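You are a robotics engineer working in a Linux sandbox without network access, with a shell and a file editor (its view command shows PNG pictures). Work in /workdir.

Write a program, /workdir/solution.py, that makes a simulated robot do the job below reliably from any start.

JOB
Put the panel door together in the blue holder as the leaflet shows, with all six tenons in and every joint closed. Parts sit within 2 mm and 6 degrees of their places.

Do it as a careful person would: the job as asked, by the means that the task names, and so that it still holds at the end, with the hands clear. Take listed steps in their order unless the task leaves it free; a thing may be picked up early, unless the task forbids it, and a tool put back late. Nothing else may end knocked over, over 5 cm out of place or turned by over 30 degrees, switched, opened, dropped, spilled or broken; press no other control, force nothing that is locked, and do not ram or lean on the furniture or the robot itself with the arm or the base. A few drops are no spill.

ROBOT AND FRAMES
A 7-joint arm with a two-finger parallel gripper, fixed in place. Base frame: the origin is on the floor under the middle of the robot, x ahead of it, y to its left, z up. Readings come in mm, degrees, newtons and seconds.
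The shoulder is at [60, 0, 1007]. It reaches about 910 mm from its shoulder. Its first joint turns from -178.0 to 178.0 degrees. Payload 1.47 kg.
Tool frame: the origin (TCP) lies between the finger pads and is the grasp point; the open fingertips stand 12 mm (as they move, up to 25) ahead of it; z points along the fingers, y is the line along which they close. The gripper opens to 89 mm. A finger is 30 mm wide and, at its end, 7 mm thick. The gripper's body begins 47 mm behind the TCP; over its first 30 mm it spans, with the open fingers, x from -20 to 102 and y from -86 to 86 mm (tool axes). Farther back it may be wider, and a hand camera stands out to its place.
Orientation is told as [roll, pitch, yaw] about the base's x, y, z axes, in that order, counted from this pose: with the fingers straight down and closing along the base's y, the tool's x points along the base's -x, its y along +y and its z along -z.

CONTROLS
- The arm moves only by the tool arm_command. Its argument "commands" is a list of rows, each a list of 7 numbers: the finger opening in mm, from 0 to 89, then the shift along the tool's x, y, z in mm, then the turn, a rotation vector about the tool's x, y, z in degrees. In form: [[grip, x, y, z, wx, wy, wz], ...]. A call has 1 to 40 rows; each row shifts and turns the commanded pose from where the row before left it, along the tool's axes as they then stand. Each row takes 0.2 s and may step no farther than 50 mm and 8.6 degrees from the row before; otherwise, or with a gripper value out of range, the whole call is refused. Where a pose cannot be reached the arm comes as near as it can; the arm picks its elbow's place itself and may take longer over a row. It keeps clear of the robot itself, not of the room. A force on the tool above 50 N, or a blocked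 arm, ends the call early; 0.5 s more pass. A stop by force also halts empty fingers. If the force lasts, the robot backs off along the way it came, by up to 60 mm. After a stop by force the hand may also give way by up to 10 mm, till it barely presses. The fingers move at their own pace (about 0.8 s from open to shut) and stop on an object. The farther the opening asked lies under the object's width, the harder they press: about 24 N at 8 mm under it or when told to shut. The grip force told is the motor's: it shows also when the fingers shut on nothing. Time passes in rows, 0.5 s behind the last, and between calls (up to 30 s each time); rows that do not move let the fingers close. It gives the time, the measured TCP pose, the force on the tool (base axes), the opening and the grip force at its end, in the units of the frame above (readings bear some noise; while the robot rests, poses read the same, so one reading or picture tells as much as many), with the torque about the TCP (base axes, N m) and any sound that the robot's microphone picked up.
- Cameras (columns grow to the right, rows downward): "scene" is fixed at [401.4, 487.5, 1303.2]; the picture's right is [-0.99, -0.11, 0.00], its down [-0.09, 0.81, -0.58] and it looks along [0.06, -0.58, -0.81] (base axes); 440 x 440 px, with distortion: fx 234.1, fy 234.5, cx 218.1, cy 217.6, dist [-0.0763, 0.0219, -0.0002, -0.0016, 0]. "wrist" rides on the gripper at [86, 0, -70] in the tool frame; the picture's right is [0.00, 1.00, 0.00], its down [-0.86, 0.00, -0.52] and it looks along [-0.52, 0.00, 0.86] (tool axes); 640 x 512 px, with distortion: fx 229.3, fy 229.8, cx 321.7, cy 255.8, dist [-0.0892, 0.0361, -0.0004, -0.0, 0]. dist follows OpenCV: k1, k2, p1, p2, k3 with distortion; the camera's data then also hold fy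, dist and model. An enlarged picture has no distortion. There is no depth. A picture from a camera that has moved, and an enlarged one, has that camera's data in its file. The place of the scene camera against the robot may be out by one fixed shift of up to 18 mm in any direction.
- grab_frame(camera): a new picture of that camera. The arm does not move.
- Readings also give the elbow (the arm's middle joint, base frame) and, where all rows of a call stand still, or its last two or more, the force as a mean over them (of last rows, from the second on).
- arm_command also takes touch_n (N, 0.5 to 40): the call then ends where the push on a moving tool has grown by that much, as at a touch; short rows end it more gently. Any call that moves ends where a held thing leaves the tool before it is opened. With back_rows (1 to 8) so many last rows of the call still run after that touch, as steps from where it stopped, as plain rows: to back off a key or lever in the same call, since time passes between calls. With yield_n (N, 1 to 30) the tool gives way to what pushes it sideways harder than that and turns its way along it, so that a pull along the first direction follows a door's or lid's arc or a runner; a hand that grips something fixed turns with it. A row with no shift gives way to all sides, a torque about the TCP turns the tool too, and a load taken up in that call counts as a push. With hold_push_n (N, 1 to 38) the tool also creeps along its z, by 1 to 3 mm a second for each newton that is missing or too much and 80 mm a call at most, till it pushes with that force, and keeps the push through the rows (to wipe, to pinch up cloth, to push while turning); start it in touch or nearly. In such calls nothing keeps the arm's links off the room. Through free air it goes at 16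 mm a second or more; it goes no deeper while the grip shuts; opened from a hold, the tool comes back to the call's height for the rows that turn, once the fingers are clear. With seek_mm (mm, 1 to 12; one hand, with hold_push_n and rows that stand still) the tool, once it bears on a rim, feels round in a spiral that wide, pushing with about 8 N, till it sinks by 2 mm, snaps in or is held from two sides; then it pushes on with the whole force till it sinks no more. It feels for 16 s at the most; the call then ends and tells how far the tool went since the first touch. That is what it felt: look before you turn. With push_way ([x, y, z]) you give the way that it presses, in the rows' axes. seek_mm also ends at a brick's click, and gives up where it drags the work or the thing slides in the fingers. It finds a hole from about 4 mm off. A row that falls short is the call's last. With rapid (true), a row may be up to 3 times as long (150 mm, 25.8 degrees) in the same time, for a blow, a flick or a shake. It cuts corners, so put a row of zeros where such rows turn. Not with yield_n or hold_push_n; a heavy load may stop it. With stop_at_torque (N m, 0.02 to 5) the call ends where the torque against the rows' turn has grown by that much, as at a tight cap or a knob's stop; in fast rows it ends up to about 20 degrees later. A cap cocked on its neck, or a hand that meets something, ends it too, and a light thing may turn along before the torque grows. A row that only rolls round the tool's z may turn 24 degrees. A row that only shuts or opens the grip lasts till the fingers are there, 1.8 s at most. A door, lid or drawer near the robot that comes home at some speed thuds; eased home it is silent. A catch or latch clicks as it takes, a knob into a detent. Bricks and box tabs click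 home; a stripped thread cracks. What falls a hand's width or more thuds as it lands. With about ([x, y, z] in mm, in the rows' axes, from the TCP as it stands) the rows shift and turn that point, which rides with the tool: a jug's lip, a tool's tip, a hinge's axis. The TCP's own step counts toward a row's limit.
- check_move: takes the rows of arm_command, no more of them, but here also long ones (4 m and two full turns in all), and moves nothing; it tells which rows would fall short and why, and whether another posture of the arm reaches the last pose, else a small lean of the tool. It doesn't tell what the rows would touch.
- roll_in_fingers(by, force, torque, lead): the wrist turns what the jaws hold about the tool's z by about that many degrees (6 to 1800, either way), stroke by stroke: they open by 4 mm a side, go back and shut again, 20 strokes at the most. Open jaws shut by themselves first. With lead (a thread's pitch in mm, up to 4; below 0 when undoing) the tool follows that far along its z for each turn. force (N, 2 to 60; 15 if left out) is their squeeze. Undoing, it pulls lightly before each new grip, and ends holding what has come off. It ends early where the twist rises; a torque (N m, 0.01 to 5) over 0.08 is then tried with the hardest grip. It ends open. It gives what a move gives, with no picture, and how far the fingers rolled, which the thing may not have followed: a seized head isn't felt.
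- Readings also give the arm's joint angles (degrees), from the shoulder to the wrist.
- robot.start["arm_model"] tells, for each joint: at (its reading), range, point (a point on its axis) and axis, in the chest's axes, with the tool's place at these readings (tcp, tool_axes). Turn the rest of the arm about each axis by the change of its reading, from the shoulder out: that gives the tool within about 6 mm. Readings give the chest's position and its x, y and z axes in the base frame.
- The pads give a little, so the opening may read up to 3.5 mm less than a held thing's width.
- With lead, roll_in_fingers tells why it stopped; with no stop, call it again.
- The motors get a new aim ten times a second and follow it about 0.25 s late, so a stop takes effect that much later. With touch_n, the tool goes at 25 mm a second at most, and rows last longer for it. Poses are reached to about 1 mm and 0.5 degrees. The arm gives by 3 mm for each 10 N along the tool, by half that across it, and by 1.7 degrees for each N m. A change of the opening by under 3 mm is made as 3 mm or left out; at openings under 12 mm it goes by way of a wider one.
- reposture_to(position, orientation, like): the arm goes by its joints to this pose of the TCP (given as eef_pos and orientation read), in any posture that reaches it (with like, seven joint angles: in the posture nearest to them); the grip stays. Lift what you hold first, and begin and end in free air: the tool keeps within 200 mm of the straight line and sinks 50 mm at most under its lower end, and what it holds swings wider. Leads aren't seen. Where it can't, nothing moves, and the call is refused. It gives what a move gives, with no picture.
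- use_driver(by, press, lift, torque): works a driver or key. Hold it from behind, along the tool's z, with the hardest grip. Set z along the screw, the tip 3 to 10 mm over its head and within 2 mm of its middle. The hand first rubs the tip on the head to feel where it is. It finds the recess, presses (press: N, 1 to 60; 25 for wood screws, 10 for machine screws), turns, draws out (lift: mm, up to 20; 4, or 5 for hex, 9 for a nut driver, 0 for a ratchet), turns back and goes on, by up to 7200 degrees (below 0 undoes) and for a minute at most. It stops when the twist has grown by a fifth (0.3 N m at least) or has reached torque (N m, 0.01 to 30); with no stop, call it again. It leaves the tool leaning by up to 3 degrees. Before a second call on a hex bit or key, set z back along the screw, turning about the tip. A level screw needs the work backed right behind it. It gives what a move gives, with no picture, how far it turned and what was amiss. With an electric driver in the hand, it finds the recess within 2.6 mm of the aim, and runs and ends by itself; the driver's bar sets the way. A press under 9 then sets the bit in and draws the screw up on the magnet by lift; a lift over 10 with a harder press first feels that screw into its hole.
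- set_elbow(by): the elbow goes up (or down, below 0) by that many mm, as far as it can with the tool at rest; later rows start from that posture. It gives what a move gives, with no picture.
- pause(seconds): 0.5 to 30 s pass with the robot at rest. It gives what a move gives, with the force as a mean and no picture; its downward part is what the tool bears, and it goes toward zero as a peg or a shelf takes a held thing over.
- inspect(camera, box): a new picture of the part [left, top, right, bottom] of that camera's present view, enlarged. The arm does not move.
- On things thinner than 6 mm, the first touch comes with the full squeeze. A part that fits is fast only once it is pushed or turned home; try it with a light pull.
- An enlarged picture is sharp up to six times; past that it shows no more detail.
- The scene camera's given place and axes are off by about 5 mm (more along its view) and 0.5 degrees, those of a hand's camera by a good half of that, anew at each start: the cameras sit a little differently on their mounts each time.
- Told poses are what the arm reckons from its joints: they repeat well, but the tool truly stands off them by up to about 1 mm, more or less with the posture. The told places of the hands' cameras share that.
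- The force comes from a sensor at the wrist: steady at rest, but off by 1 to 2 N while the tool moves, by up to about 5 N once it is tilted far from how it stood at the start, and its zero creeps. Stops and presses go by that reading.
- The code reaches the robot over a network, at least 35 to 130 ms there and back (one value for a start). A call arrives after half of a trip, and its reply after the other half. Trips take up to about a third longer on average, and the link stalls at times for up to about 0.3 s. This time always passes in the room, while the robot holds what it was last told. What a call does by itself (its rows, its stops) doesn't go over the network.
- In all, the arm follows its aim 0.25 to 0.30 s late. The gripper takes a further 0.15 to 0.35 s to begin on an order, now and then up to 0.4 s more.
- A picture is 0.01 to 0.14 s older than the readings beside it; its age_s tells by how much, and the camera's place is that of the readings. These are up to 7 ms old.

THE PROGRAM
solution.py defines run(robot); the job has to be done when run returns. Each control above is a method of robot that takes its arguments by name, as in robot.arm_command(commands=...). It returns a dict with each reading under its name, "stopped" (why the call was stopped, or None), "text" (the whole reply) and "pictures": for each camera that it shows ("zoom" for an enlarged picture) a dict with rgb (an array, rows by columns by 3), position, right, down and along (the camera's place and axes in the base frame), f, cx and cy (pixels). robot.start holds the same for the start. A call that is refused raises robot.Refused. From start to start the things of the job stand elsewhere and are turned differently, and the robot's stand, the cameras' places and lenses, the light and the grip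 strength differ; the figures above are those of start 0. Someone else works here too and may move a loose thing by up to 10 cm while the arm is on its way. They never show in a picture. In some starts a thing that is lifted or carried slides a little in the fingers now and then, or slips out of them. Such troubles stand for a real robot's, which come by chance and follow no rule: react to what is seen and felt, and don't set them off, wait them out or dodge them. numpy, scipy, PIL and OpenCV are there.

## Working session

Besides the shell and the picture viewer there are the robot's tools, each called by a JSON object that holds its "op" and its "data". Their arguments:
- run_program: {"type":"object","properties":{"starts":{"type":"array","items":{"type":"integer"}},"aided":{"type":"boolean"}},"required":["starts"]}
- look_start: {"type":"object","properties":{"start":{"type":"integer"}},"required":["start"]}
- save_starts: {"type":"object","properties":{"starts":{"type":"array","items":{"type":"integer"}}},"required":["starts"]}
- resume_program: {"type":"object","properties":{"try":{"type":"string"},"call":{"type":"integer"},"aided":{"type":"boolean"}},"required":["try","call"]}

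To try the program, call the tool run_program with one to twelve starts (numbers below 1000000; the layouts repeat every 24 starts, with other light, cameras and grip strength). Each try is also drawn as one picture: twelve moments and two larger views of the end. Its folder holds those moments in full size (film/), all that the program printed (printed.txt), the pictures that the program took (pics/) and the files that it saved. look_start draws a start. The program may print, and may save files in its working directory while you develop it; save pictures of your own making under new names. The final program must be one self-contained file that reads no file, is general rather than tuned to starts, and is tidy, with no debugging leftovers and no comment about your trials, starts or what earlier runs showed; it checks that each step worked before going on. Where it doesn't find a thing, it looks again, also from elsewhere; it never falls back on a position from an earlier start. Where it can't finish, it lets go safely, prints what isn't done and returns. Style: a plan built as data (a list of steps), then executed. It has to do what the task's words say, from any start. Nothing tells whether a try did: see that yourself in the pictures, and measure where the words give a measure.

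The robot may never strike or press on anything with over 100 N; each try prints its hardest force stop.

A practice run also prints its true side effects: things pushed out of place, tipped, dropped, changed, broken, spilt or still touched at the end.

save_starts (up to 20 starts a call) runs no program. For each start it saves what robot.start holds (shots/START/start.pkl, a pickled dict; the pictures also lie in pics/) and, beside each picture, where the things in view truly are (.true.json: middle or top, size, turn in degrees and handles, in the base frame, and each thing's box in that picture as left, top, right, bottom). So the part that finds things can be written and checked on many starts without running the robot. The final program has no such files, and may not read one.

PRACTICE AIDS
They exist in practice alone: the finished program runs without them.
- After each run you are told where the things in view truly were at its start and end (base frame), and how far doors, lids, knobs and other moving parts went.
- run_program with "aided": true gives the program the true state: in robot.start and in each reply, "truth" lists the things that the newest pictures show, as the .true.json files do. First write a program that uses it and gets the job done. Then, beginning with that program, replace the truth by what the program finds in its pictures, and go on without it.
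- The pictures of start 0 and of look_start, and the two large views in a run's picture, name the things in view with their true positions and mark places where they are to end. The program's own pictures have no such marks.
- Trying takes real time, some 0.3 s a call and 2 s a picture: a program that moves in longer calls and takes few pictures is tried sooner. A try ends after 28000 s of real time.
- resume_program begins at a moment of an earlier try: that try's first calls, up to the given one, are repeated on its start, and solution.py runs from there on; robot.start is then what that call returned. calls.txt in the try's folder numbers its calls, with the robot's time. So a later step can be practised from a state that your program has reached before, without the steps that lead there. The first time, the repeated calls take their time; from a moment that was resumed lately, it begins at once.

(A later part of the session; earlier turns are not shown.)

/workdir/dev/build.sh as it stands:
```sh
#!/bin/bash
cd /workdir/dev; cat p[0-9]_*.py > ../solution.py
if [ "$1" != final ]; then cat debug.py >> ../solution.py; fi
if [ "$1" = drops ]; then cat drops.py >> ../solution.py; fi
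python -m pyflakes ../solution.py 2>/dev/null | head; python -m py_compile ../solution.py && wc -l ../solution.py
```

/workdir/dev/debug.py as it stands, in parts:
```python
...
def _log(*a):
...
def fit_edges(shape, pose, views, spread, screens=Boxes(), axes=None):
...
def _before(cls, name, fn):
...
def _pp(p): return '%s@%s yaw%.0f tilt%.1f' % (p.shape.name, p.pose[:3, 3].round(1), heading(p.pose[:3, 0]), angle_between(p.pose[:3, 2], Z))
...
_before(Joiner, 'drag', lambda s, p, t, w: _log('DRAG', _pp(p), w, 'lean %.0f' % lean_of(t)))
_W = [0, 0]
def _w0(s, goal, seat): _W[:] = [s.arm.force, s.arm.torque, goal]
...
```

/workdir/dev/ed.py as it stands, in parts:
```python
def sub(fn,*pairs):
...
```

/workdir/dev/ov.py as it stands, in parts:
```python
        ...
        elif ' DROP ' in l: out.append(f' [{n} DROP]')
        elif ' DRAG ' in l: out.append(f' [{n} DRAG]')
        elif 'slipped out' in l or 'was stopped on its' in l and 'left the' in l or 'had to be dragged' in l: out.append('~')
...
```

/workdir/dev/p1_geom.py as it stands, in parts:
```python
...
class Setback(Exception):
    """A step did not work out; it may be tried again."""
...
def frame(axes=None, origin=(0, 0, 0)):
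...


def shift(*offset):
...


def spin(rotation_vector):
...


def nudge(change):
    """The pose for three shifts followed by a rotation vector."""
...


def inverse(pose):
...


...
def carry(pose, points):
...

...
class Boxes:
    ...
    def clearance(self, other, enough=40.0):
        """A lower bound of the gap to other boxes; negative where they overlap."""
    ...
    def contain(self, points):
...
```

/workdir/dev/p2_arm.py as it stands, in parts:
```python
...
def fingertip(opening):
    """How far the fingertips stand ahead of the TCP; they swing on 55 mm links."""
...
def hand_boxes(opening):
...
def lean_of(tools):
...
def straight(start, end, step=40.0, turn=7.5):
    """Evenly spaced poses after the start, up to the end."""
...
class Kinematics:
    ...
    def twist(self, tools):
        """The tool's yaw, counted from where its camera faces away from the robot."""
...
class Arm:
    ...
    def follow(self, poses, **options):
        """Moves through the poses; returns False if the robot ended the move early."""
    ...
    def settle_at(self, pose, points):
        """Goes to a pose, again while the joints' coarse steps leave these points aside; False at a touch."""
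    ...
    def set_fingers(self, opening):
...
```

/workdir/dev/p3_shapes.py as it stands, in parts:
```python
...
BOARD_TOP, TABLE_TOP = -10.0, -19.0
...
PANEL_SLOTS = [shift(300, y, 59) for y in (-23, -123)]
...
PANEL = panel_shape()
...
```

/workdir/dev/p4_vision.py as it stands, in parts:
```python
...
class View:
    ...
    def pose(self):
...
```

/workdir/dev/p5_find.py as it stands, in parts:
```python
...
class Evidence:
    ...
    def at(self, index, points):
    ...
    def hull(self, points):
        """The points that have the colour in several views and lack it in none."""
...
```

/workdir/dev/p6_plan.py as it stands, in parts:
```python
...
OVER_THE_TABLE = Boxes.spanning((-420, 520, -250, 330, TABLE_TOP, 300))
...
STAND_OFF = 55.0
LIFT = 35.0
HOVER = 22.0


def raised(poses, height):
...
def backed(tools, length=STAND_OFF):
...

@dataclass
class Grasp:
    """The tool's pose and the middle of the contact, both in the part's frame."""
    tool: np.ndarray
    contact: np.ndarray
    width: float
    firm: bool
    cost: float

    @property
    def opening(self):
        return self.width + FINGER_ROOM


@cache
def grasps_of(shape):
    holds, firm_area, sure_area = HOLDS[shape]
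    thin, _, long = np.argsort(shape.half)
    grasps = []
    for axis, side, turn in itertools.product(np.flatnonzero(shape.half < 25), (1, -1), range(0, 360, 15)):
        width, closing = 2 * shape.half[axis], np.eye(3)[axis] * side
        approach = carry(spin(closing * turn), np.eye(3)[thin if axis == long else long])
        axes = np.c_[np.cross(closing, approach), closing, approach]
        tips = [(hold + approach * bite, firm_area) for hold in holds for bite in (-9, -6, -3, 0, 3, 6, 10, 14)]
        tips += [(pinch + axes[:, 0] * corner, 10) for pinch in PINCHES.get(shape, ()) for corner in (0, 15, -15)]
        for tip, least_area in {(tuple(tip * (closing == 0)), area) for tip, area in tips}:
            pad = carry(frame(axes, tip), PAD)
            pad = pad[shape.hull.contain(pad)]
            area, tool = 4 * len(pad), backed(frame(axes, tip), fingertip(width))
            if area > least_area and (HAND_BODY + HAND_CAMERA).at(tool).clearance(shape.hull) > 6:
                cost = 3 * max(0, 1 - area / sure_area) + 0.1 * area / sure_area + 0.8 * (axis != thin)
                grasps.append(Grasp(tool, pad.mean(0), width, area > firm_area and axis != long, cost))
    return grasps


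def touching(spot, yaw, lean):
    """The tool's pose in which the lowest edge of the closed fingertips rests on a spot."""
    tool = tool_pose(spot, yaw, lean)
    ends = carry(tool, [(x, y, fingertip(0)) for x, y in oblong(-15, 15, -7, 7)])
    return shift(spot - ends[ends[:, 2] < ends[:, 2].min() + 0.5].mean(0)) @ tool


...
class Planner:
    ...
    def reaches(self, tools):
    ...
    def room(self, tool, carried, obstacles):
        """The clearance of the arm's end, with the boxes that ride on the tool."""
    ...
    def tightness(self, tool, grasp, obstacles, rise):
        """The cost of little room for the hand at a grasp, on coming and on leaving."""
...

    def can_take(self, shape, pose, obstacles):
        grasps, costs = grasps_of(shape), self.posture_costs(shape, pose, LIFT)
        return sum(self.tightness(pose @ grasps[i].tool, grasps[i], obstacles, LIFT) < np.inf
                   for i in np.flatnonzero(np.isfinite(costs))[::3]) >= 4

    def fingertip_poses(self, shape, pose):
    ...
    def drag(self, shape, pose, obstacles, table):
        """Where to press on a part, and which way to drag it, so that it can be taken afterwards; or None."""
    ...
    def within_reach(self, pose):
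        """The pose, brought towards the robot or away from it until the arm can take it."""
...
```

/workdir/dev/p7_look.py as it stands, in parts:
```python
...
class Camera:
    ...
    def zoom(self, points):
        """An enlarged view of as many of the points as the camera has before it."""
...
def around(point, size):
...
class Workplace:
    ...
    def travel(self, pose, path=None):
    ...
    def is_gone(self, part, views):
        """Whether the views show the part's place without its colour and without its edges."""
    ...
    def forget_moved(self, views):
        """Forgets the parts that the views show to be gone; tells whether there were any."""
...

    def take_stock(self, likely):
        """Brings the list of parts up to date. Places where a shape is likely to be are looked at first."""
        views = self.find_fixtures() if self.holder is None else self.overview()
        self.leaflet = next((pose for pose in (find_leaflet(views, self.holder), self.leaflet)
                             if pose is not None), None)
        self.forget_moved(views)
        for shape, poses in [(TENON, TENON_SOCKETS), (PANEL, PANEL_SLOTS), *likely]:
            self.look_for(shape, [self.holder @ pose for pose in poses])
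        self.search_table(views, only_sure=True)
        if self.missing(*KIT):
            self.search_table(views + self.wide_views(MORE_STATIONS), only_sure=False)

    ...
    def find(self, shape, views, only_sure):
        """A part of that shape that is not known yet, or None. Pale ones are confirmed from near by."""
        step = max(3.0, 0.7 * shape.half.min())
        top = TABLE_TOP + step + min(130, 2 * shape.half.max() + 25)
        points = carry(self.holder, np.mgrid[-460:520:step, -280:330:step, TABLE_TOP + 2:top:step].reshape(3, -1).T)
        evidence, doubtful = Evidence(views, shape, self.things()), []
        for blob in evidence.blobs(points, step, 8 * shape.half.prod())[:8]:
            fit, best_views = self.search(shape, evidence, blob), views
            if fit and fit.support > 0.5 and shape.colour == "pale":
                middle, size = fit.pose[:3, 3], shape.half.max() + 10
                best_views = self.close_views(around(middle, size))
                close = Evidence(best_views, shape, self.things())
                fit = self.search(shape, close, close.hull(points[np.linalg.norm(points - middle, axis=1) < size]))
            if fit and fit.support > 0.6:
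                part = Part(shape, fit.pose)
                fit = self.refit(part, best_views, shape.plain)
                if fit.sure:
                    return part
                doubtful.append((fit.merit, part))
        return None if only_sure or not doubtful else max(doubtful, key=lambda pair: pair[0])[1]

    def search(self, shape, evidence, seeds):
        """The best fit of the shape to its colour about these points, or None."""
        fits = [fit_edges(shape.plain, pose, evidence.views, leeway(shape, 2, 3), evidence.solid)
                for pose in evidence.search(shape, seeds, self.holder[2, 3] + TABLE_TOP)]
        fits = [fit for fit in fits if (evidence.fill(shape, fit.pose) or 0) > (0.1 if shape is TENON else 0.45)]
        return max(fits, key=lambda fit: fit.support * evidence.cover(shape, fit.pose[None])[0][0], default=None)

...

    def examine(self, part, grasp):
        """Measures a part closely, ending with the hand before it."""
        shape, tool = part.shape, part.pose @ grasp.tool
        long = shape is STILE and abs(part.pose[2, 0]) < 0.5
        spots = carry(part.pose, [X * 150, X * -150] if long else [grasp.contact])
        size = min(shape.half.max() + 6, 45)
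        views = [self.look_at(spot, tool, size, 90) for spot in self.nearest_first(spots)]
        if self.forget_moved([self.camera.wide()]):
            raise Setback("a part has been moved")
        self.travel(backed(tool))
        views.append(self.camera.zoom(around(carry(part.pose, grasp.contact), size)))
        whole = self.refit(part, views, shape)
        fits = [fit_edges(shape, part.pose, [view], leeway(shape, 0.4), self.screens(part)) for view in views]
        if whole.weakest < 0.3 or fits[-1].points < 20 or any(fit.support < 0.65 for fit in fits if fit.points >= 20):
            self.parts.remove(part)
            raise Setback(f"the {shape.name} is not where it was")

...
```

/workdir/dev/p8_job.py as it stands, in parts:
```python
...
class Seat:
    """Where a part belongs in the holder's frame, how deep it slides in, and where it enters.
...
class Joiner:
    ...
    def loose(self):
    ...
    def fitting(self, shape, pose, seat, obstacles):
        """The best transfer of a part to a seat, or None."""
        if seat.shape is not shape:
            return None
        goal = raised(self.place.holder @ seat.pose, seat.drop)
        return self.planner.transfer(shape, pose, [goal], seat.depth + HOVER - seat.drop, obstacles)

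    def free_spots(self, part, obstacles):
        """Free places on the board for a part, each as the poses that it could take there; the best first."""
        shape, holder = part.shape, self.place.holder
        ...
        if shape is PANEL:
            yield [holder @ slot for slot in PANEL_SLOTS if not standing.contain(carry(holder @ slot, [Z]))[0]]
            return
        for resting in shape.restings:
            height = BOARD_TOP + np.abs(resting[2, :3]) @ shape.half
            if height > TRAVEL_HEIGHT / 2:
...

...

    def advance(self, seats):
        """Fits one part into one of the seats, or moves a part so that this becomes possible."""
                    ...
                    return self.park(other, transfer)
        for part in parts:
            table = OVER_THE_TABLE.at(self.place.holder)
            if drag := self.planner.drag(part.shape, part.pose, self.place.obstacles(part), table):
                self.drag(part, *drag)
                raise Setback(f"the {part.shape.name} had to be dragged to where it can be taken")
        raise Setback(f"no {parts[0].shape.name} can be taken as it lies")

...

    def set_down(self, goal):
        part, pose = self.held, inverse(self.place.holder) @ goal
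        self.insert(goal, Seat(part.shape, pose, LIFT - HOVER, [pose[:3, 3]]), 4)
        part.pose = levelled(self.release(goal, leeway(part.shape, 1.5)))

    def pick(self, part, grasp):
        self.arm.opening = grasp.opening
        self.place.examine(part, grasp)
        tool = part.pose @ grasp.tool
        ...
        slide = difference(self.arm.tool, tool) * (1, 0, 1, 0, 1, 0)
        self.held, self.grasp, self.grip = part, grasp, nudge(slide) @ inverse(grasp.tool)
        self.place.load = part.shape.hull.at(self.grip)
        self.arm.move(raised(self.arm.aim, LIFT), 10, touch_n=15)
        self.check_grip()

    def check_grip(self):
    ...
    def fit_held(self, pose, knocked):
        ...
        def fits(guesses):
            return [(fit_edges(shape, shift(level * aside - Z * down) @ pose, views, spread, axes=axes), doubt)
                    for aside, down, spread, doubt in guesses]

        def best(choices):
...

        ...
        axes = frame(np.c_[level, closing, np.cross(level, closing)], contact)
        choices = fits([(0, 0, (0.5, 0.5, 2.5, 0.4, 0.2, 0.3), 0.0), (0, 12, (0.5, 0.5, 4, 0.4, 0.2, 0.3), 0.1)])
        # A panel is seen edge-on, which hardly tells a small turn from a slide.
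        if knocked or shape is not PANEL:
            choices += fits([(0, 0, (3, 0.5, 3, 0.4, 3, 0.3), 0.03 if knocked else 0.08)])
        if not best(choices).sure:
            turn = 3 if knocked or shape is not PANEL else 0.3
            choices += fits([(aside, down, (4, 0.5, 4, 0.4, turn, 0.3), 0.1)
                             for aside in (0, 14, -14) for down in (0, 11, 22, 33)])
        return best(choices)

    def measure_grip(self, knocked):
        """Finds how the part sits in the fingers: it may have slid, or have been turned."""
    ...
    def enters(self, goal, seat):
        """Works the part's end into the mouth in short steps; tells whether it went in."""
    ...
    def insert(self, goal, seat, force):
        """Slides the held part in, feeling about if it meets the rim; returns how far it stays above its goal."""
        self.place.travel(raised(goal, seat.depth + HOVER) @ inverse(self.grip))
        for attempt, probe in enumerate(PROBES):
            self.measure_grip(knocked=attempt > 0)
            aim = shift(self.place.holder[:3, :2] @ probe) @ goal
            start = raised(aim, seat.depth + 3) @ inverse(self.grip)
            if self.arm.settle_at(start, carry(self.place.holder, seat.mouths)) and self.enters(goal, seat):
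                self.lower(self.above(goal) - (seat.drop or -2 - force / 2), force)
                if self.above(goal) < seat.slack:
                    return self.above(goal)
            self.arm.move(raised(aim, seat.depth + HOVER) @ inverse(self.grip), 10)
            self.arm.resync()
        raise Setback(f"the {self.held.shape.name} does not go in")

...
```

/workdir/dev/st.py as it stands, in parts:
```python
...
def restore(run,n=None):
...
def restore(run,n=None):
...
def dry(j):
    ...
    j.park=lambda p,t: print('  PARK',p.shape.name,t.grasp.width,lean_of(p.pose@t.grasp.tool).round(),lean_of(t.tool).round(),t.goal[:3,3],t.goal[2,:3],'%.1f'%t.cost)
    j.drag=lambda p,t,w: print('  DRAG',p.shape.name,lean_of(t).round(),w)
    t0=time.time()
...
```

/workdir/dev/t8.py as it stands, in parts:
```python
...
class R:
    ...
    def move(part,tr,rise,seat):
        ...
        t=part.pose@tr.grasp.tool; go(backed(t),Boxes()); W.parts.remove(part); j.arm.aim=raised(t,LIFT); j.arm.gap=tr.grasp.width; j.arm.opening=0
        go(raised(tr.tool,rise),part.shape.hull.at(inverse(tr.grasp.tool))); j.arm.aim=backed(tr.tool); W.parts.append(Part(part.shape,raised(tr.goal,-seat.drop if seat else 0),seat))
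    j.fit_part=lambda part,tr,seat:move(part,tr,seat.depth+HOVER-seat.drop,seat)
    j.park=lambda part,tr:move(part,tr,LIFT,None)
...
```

```bash
cd /workdir/dev; export PYTHONPATH=.:$PYTHONPATH; cat > /tmp/e.py <<'E'
from ed import *
sub('p6_plan.py',
("""LIFT = 35.0
HOVER = 22.0
""","""LIFT = 35.0
# A part enters its seat from this far above; it may have slid in the fingers, so it is looked at higher up.
ENTRY, HOVER = 8.0, 40.0
"""),
('''def touching(spot, yaw, lean):''','''@dataclass
class Scoop:
    """A grasp of a lying part that begins askew, with one fingertip under an edge.

    The path holds the tool's poses in the part's frame as it lies: before the edge, at the edge,
    and then swinging the part up about its far edge until it lies flat between the pads.
    """
    grasp: Grasp
    opening: float
    path: np.ndarray


@cache
def scoops_of(shape):
    """The ways to scoop up a flat part, those with the deepest bite first."""
    scoops, width = [], 2 * shape.half[1]
    for bite, skew, aside, inward, up, side in itertools.product(
            (22, 16, 11, 7, 4.5), range(10, 56, 5), (0, 25, -25), (Z, -Z, X, -X), (Y, -Y), (1, -1)):
        along = np.cross(up, inward)
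        near, far = (inward * shape.half * end - up * width / 2 + along * aside for end in (-1, 1))
        axes = np.c_[along * side, up * side, inward]
        tool = backed(frame(axes, near + inward * bite + up * width / 2), fingertip(width))
        opening = (width + 6.5 + bite * np.sin(np.radians(skew))) / np.cos(np.radians(skew))
        pinch = shift(near) @ spin(along * skew) @ shift(up * (opening - width) / 2 - near) @ tool
        swing = [shift(far - near + carry(spin(along * turn), near - far)) @ pinch
                 for turn in np.linspace(0, skew, 6)[1:]]
        path = [shift(inward * -(bite + 8)) @ pinch, shift(inward * 4) @ pinch, *swing]
        scoops.append(Scoop(Grasp(tool, near + inward * bite / 2 + up * width / 2, width, True, 0), opening,
                            np.array(path)))
    return scoops


def touching(spot, yaw, lean):'''),
('''    def can_take(self, shape, pose, obstacles):
''','''    def scoops(self, shape, pose, obstacles):
        """Yields the ways in which a lying panel can be scooped up, the best first."""
        scoops = scoops_of(shape) if shape is PANEL else []
        paths = pose @ np.array([[backed(scoop.path[0]), *scoop.path, raised(scoop.path[-1], 0)]
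                                 for scoop in scoops]).reshape(-1, 9, 4, 4)
        paths[:, -1] = raised(paths[:, -1], LIFT)
        for index in np.flatnonzero(self.reaches(paths).all(1) & (lean_of(paths[:, 0]) < 62)):
            hand = hand_boxes(scoops[index].opening)
            if all(self.room(stop, hand, obstacles) > 0.2 for stop in paths[index, [2, 1, 0, 3, 5, 7, 8]]):
                yield scoops[index]

    def can_take(self, shape, pose, obstacles):
'''),
("""                   for i in np.flatnonzero(np.isfinite(costs))[::3]) >= 4
""","""                   for i in np.flatnonzero(np.isfinite(costs))[::3]) >= 4 or any(self.scoops(shape, pose, obstacles))
"""))
sub('p7_look.py',
('''    def take_stock(self, likely):''','''    def check_places(self):
        """Raises a setback if a part in sight has left its place."""
        wide = [self.camera.wide()]
        for part in self.parts:
            corners = part.shape.hull.at(part.pose).corners()
            if self.is_gone(part, wide) and self.is_gone(part, [self.camera.zoom(corners)]):
                self.parts.remove(part)
                raise Setback(f"the {part.shape.name} has been moved")

    def take_stock(self, likely):'''),
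('''        if self.forget_moved([self.camera.wide()]):
            raise Setback("a part has been moved")
        self.travel(backed(tool))
        views.append(self.camera.zoom(around(carry(part.pose, grasp.contact), size)))
''','''        self.check_places()
        self.travel(backed(tool))
        views.append(self.camera.zoom(around(carry(part.pose, contact), size)))
'''),
('''        if self.forget_moved([self.camera.wide()]):
            raise Setback("a part has been moved")
        return None
''','''        self.check_places()
        return None
'''),
('''    def examine(self, part, grasp):
        """Measures a part closely, ending with the hand before it."""
        shape, tool = part.shape, part.pose @ grasp.tool
''','''    def examine(self, part, tool, contact):
        """Measures a part closely, ending with the hand before it. Tool and contact are in the part's frame."""
        shape, tool = part.shape, part.pose @ tool
'''),
("if long else [grasp.contact])","if long else [contact])"),
('''                fit = self.search(shape, close, close.hull(points[np.linalg.norm(points - middle, axis=1) < size]))
''','''                seeds = close.hull(points[np.linalg.norm(points - middle, axis=1) < size])
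                fit = self.search(shape, close, seeds, fit.pose)
'''),
('''    def search(self, shape, evidence, seeds):
        """The best fit of the shape to its colour about these points, or None."""''','''    def search(self, shape, evidence, seeds, *guesses):
        """The best fit of the shape to its colour about these points or at the guessed poses, or None."""'''),
("for pose in evidence.search(shape, seeds, self.holder[2, 3] + TABLE_TOP)]","for pose in [*guesses, *evidence.search(shape, seeds, self.holder[2, 3] + TABLE_TOP)]]"),
)
sub('p8_job.py',
("seat.depth + HOVER - seat.drop, obstacles)","seat.depth + ENTRY - seat.drop, obstacles)"),
('''            yield [holder @ slot for slot in PANEL_SLOTS if not standing.contain(carry(holder @ slot, [Z]))[0]]
            return
''','''            slots = [holder @ slot for slot in PANEL_SLOTS if not standing.contain(carry(holder @ slot, [Z]))[0]]
            yield slots
            yield [raised(slot, shape.half[0] - shape.half[2]) @ spin(Y * 90) for slot in slots]
            return
'''),
('''        for part in parts:
            table = OVER_THE_TABLE''','''        for part in parts:
            obstacles = self.place.obstacles(part)
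            for scoop in self.planner.scoops(part.shape, part.pose, obstacles):
                if (goal := self.rack_place(part, scoop.grasp, obstacles)) is not None:
                    return self.scoop_up(part, scoop, goal)
            table = OVER_THE_TABLE'''),
("self.planner.drag(part.shape, part.pose, self.place.obstacles(part), table)","self.planner.drag(part.shape, part.pose, obstacles, table)"),
('''    def advance(self, seats):''','''    def rack_place(self, part, grasp, obstacles):
        """A free place where a panel that is held so can be stood from straight above, or None."""
        goals = [goal @ turn for goals in self.free_spots(part, obstacles) for goal in goals
                 for turn in part.shape.symmetries if lean_of(goal @ turn @ grasp.tool) < 5]
        goals.sort(key=lambda goal: abs(self.arm.kinematics.twist(goal @ grasp.tool)))
        return next((goal for goal in goals if self.planner.reaches(raised(goal @ grasp.tool, LIFT))
                     and self.planner.tightness(goal @ grasp.tool, grasp, obstacles, LIFT) < np.inf), None)

    def advance(self, seats):'''),
('''    def set_down(self, goal):''','''    def scoop_up(self, part, scoop, goal):
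        """Pinches a lying panel at a free edge, swings it up, and stands it in its rack."""
        self.arm.opening = scoop.opening
        self.place.examine(part, scoop.path[0], scoop.grasp.contact)
        # The lower fingertip may brush the ground, so that it surely gets under the edge.
        before, pinch, *swing = raised(part.pose @ scoop.path, -1.5)
        self.place.parts.remove(part)
        self.arm.move(before, 10, touch_n=4)
        self.arm.move(pinch, 5, touch_n=10)
        self.arm.set_fingers(0)
        part.pose = goal
        self.take(part, scoop.grasp, inverse(scoop.grasp.tool), swing + [raised(swing[-1], LIFT)])
        self.measure_grip(knocked=True)
        self.set_down(goal)

    def set_down(self, goal):'''),
("Seat(part.shape, pose, LIFT - HOVER, [pose[:3, 3]])","Seat(part.shape, pose, 22 if part.shape is PANEL else 13, [pose[:3, 3]])"),
("self.place.examine(part, grasp)","self.place.examine(part, grasp.tool, grasp.contact)"),
('''        self.held, self.grasp, self.grip = part, grasp, nudge(slide) @ inverse(grasp.tool)
        self.place.load = part.shape.hull.at(self.grip)
        self.arm.move(raised(self.arm.aim, LIFT), 10, touch_n=15)
        self.check_grip()
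''','''        lift = straight(self.arm.aim, raised(self.arm.aim, LIFT), 10)
        self.take(part, grasp, nudge(slide) @ inverse(grasp.tool), lift)

    def take(self, part, grasp, grip, lift):
        """Notes how a part sits in the closed fingers, and lifts it."""
        self.held, self.grasp, self.grip = part, grasp, grip
        self.place.load = part.shape.hull.at(grip)
        self.arm.follow(lift, touch_n=15)
        self.check_grip()
'''),
('''            return [(fit_edges(shape, shift(level * aside - Z * down) @ pose, views, spread, axes=axes), doubt)
                    for aside, down, spread, doubt in guesses]
''','''            starts = [axes @ nudge((aside, 0, 0, 0, turn, 0)) @ inverse(axes) @ pose for aside, _, turn, *_ in guesses]
            return [(fit_edges(shape, raised(start, -down), views, spread, axes=axes), doubt)
                    for start, (_, down, _, spread, doubt) in zip(starts, guesses)]
'''),
('''        choices = fits([(0, 0, (0.5, 0.5, 2.5, 0.4, 0.2, 0.3), 0.0), (0, 12, (0.5, 0.5, 4, 0.4, 0.2, 0.3), 0.1)])
        # A panel is seen edge-on, which hardly tells a small turn from a slide.
        if knocked or shape is not PANEL:
            choices += fits([(0, 0, (3, 0.5, 3, 0.4, 3, 0.3), 0.03 if knocked else 0.08)])
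        if not best(choices).sure:
            turn = 3 if knocked or shape is not PANEL else 0.3
            choices += fits([(aside, down, (4, 0.5, 4, 0.4, turn, 0.3), 0.1)
                             for aside in (0, 14, -14) for down in (0, 11, 22, 33)])
        return best(choices)
''','''        choices = fits([(0, 0, 0, (0.5, 0.5, 2.5, 0.4, 0.2, 0.3), 0), (0, 12, 0, (0.5, 0.5, 4, 0.4, 0.2, 0.3), 0.1)])
        # A panel is seen edge-on, which hardly tells a small turn from a slide.
        turned = knocked or shape is not PANEL
        if turned:
            choices += fits([(0, 0, 0, (3, 0.5, 3, 0.4, 3, 0.3), 0.03 if knocked else 0.08)])
        if best(choices).merit < 1:
            choices += fits([(aside, down, turn, (4, 0.5, 4, 0.4, 3 if turned else 0.3, 0.3), 0.1)
                             for aside in (0, 14, -14) for down in (0, 11, 22, 33)
                             for turn in ((0, 11, -11) if turned else (0,))])
        return best(choices)
'''),
('''        self.place.travel(raised(goal, seat.depth + HOVER) @ inverse(self.grip))
''','''        def over(pose, height):
            return raised(pose, seat.depth + height) @ inverse(self.grip)

        self.place.travel(self.planner.within_reach(over(goal, HOVER)))
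'''),
('''            start = raised(aim, seat.depth + 3) @ inverse(self.grip)
            if self.arm.settle_at(start, carry(self.place.holder, seat.mouths)) and self.enters(goal, seat):
''','''            if self.arm.settle_at(over(aim, 3), carry(self.place.holder, seat.mouths)) and self.enters(goal, seat):
'''),
('''            self.arm.move(raised(aim, seat.depth + HOVER) @ inverse(self.grip), 10)
''','''            self.arm.follow(straight(self.arm.aim, over(aim, ENTRY), 10)
                            + [self.planner.within_reach(over(aim, HOVER / 2))] * 2)
'''))
sub('debug.py',("_W = [0, 0]","_before(Joiner, 'scoop_up', lambda s, p, c, g: _log('SCOOP', _pp(p), 'contact', c.grasp.contact, 'open %.1f lean %.0f' % (c.opening, lean_of(p.pose @ c.path[0])), '->', g[:3, 3]))\n_before(Joiner, 'take', lambda s, p, *a: _log('  closed gap', s.arm.gap, 'F', s.arm.force))\n_W = [0, 0]"))
sub('ov.py',("        elif ' DRAG ' in l","        elif ' SCOOP ' in l: out.append(f' [{n} SCOOP]')\n        elif ' DRAG ' in l"))
sub('st.py',("    j.drag=lambda","    j.scoop_up=lambda p,c,g: print('  SCOOP',c.grasp.contact,'open %.1f lean %.0f'%(c.opening,lean_of(p.pose@c.path[0])),(p.pose@c.path[1])[:3,3],(p.pose@c.path[1])[:3,2],g[:3,3])\n    j.drag=lambda"))
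E
python /tmp/e.py; sed -i 's/seat.depth+HOVER-seat.drop/seat.depth+HOVER-seat.drop/; s/go(raised(tr.tool,rise),/go(W.planner.within_reach(raised(tr.tool,rise)),/' t8.py; ./build.sh; python - <<'E'
from st import *
j=restore('019_start80',330); dry(j)
j=restore('019_start78',343); t0=time.time(); dry(j); print(time.time()-t0)
p=[p for p in j.loose() if p.shape is PANEL][0]; H=j.place.holder
for x,y,z,yaw in [(200,-120,-7,10),(150,-140,-7,40),(300,-70,15,20),(440,-100,-16,0),(300,70,-7,5),(0,-90,-7,0),(300,-210,-7,0),(300,-180,-7,80),(300,180,-16,30)]:
    p.pose=H@shift(x,y,z)@spin(Z*yaw)@spin(X*90); t0=time.time(); print((x,y,z,yaw),'clear %.0f'%PANEL.hull.at(p.pose).clearance(j.place.obstacles(p))); dry(j); print('   %.0fs'%(time.time()-t0))
E
```

```text
2109 ../solution.py
  FIT panel 6.0 30.0 30.0 [27.45  0.   50.02] 2.6
  SCOOP [  0.   0. -58.] open 39.7 lean 30 [ 505.7  -258.92  787.35] [-0.5   0.05 -0.86] [ 532.67 -269.73  817.43]
0.8639335632324219
(200, -120, -7, 10) clear -6
   no panel can be taken as it lies 0s
   0s
(150, -140, -7, 40) clear -6
   no panel can be taken as it lies 0s
   0s
(300, -70, 15, 20) clear -0
  SCOOP [-25.   0.  58.] open 34.8 lean 50 [ 524.46 -265.41  785.6 ] [ 0.72  0.26 -0.64] [ 532.67 -269.73  817.43]
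   0s
(440, -100, -16, 0) clear -6
   no panel can be taken as it lies 1s
   1s
(300, 70, -7, 5) clear -6
   no panel can be taken as it lies 2s
   2s
(0, -90, -7, 0) clear -6
   no panel can be taken as it lies 0s
   0s
(300, -210, -7, 0) clear -6
  SCOOP [25.    0.   66.75] open 17.0 lean 60 [ 367.28 -294.76  765.99] [ 0.87  0.   -0.5 ] [ 532.67 -269.73  817.43]
   0s
(300, -180, -7, 80) clear -6
  SCOOP [-58.75   0.    25.  ] open 28.2 lean 35 [ 415.06 -284.45  773.22] [ 0.56 -0.1  -0.82] [ 532.67 -269.73  809.43]
   0s
(300, 180, -16, 30) clear -6
   no panel can be taken as it lies 0s
   0s
```

```bash
cd /workdir/dev; export PYTHONPATH=.:$PYTHONPATH; cat > t13.py <<'E'
from st import *
rng=np.random.default_rng(int(sys.argv[2]))
j=restore(sys.argv[1],int(sys.argv[3])); W=j.place; H=W.holder
p=[p for p in j.loose() if p.shape is PANEL][0]
for q in j.loose():
    if q.shape is PANEL and q is not p: W.parts.remove(q)
n=0
while n<9:
    x,y,yaw=rng.uniform(60,480),rng.uniform(-240,200),rng.uniform(0,180)
    z=-7 if x<390 and -225<y<105 else -16
    p.pose=H@shift(x,y,z)@spin(Z*yaw)@spin(X*90)
    if PANEL.hull.at(p.pose).clearance(W.obstacles(p))<-0.1: continue
    n+=1; t0=time.time(); print('%4d %4d %3d %3d'%(x,y,z,yaw),end=' '); dry(j); sys.stdout.flush()
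E
(python t13.py 019_start78 1 343 > /tmp/o1 & python t13.py 019_start80 2 330 > /tmp/o2; wait); cat /tmp/o1 /tmp/o2 | cut -c1-120
```

```text
 463   78 -16  97    no panel can be taken as it lies 3s
 464 -173 -16  86   DRAG panel 0.0 [-58.18 -14.67   0.  ]
 479 -124 -16 152   DRAG panel 0.0 [-124.75  -36.58    0.  ]
 456  117 -16 176    no panel can be taken as it lies 2s
 445  136 -16  39    no panel can be taken as it lies 2s
 450  144 -16  24    no panel can be taken as it lies 2s
 314   80  -7  23   DRAG panel 20.0 [ 22.64 -55.57   0.  ]
 476 -221 -16 148   DRAG panel 0.0 [-22.48  26.83   0.  ]
 452  156 -16 128    no panel can be taken as it lies 2s
 296   99  -7  11   DRAG panel 35.0 [ 43.32 -78.89   0.  ]
 466 -220 -16 158   SCOOP [-25.    0.  -65.5] open 27.8 lean 40 [ 415.44 -386.44  764.68] [ 0.6  -0.23 -0.77] [ 583.59 -
 464 -233 -16 142   SCOOP [-25.   0. -58.] open 45.7 lean 40 [ 418.38 -374.17  758.93] [ 0.51 -0.4  -0.77] [ 583.59 -220
 372 -221  -7 125   SCOOP [-58.75   0.     0.  ] open 17.0 lean 60 [ 428.11 -334.71  768.61] [ 0.7   0.51 -0.5 ] [ 583.5
 434  180 -16  30    no panel can be taken as it lies 2s
 475  183 -16 177    no panel can be taken as it lies 3s
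 460  101 -16  23    no panel can be taken as it lies 2s
 465  131 -16  93    no panel can be taken as it lies 2s
 478 -223 -16  76   DRAG panel 0.0 [-25.45  24.03   0.  ]
```

```bash
cd /workdir; ls; ls dev; wc -l dev/p*.py solution.py; cat dev/build.sh; cat dev/drops.py
```

```text
__pycache__
dev
dev_bak_014
dev_bak_017
dev_bak_019
pics
runs
shots
solution.py
start0
summ.py
summ.txt
b1.py
b2.py
b3.py
base0.py
build.sh
c1.py
col.py
debug.py
drops.py
e1.py
e2.py
e3.py
ed.py
hand_overlay.py
kin0.py
lg.sh
m1.py
mont.py
mounts.pkl
mounts2.pkl
off.py
ov.py
p1_geom.py
p2_arm.py
p3_shapes.py
p4_vision.py
p5_find.py
p6_plan.py
p7_look.py
p8_job.py
st.py
t1.py
t10.py
t11.py
t12.py
t13.py
t2.py
t3.py
t4.py
t5.py
t6.py
t7.py
t8.py
t9.py
tb.py
truth.py
v1.py
v2.py
v3.py
v4.py
v5.py
v6.py
x1.py
   154 dev/p1_geom.py
   213 dev/p2_arm.py
   144 dev/p3_shapes.py
   248 dev/p4_vision.py
   174 dev/p5_find.py
   245 dev/p6_plan.py
   389 dev/p7_look.py
   430 dev/p8_job.py
  2109 solution.py
  4106 total
#!/bin/bash
cd /workdir/dev; cat p[0-9]_*.py > ../solution.py
if [ "$1" != final ]; then cat debug.py >> ../solution.py; fi
if [ "$1" = drops ]; then cat drops.py >> ../solution.py; fi
python -m pyflakes ../solution.py 2>/dev/null | head; python -m py_compile ../solution.py && wc -l ../solution.py

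# ---- test hook: lets parts fall in order to exercise the recovery
_RNG = []; _DROPPED = Counter()
_CHANCE = {'tenon': 0.4, 'end rail': 0.3, 'middle rail': 0.3, 'stile': 0.35, 'panel': 0.1}
_travel = Workplace.travel
def _dtravel(s, pose, path=None):
    j = _JOB[0]
    if not _RNG: _RNG.append(np.random.default_rng(int(s.camera.first.rgb.astype(int).sum())))
    progress = len(s.parts) - len(j.loose())
    if j.held and not _DROPPED[progress] and sum(_DROPPED.values()) < 4 and _RNG[0].random() < _CHANCE[j.held.shape.name]:
        path = s.route_to(pose); n = int(_RNG[0].integers(1, 14)); _DROPPED[progress] += 1
        s.arm.follow(path[:n]); _log('DROP', j.held.shape.name, 'row', n, 'of', len(path), (s.arm.tool @ j.grip)[:3, 3])
        s.arm.set_fingers(j.grasp.width + 4); s.arm.rest(); s.arm.set_fingers(0); s.arm.rest(); j.check_grip()
    _travel(s, pose, path)
Workplace.travel = _dtravel
```

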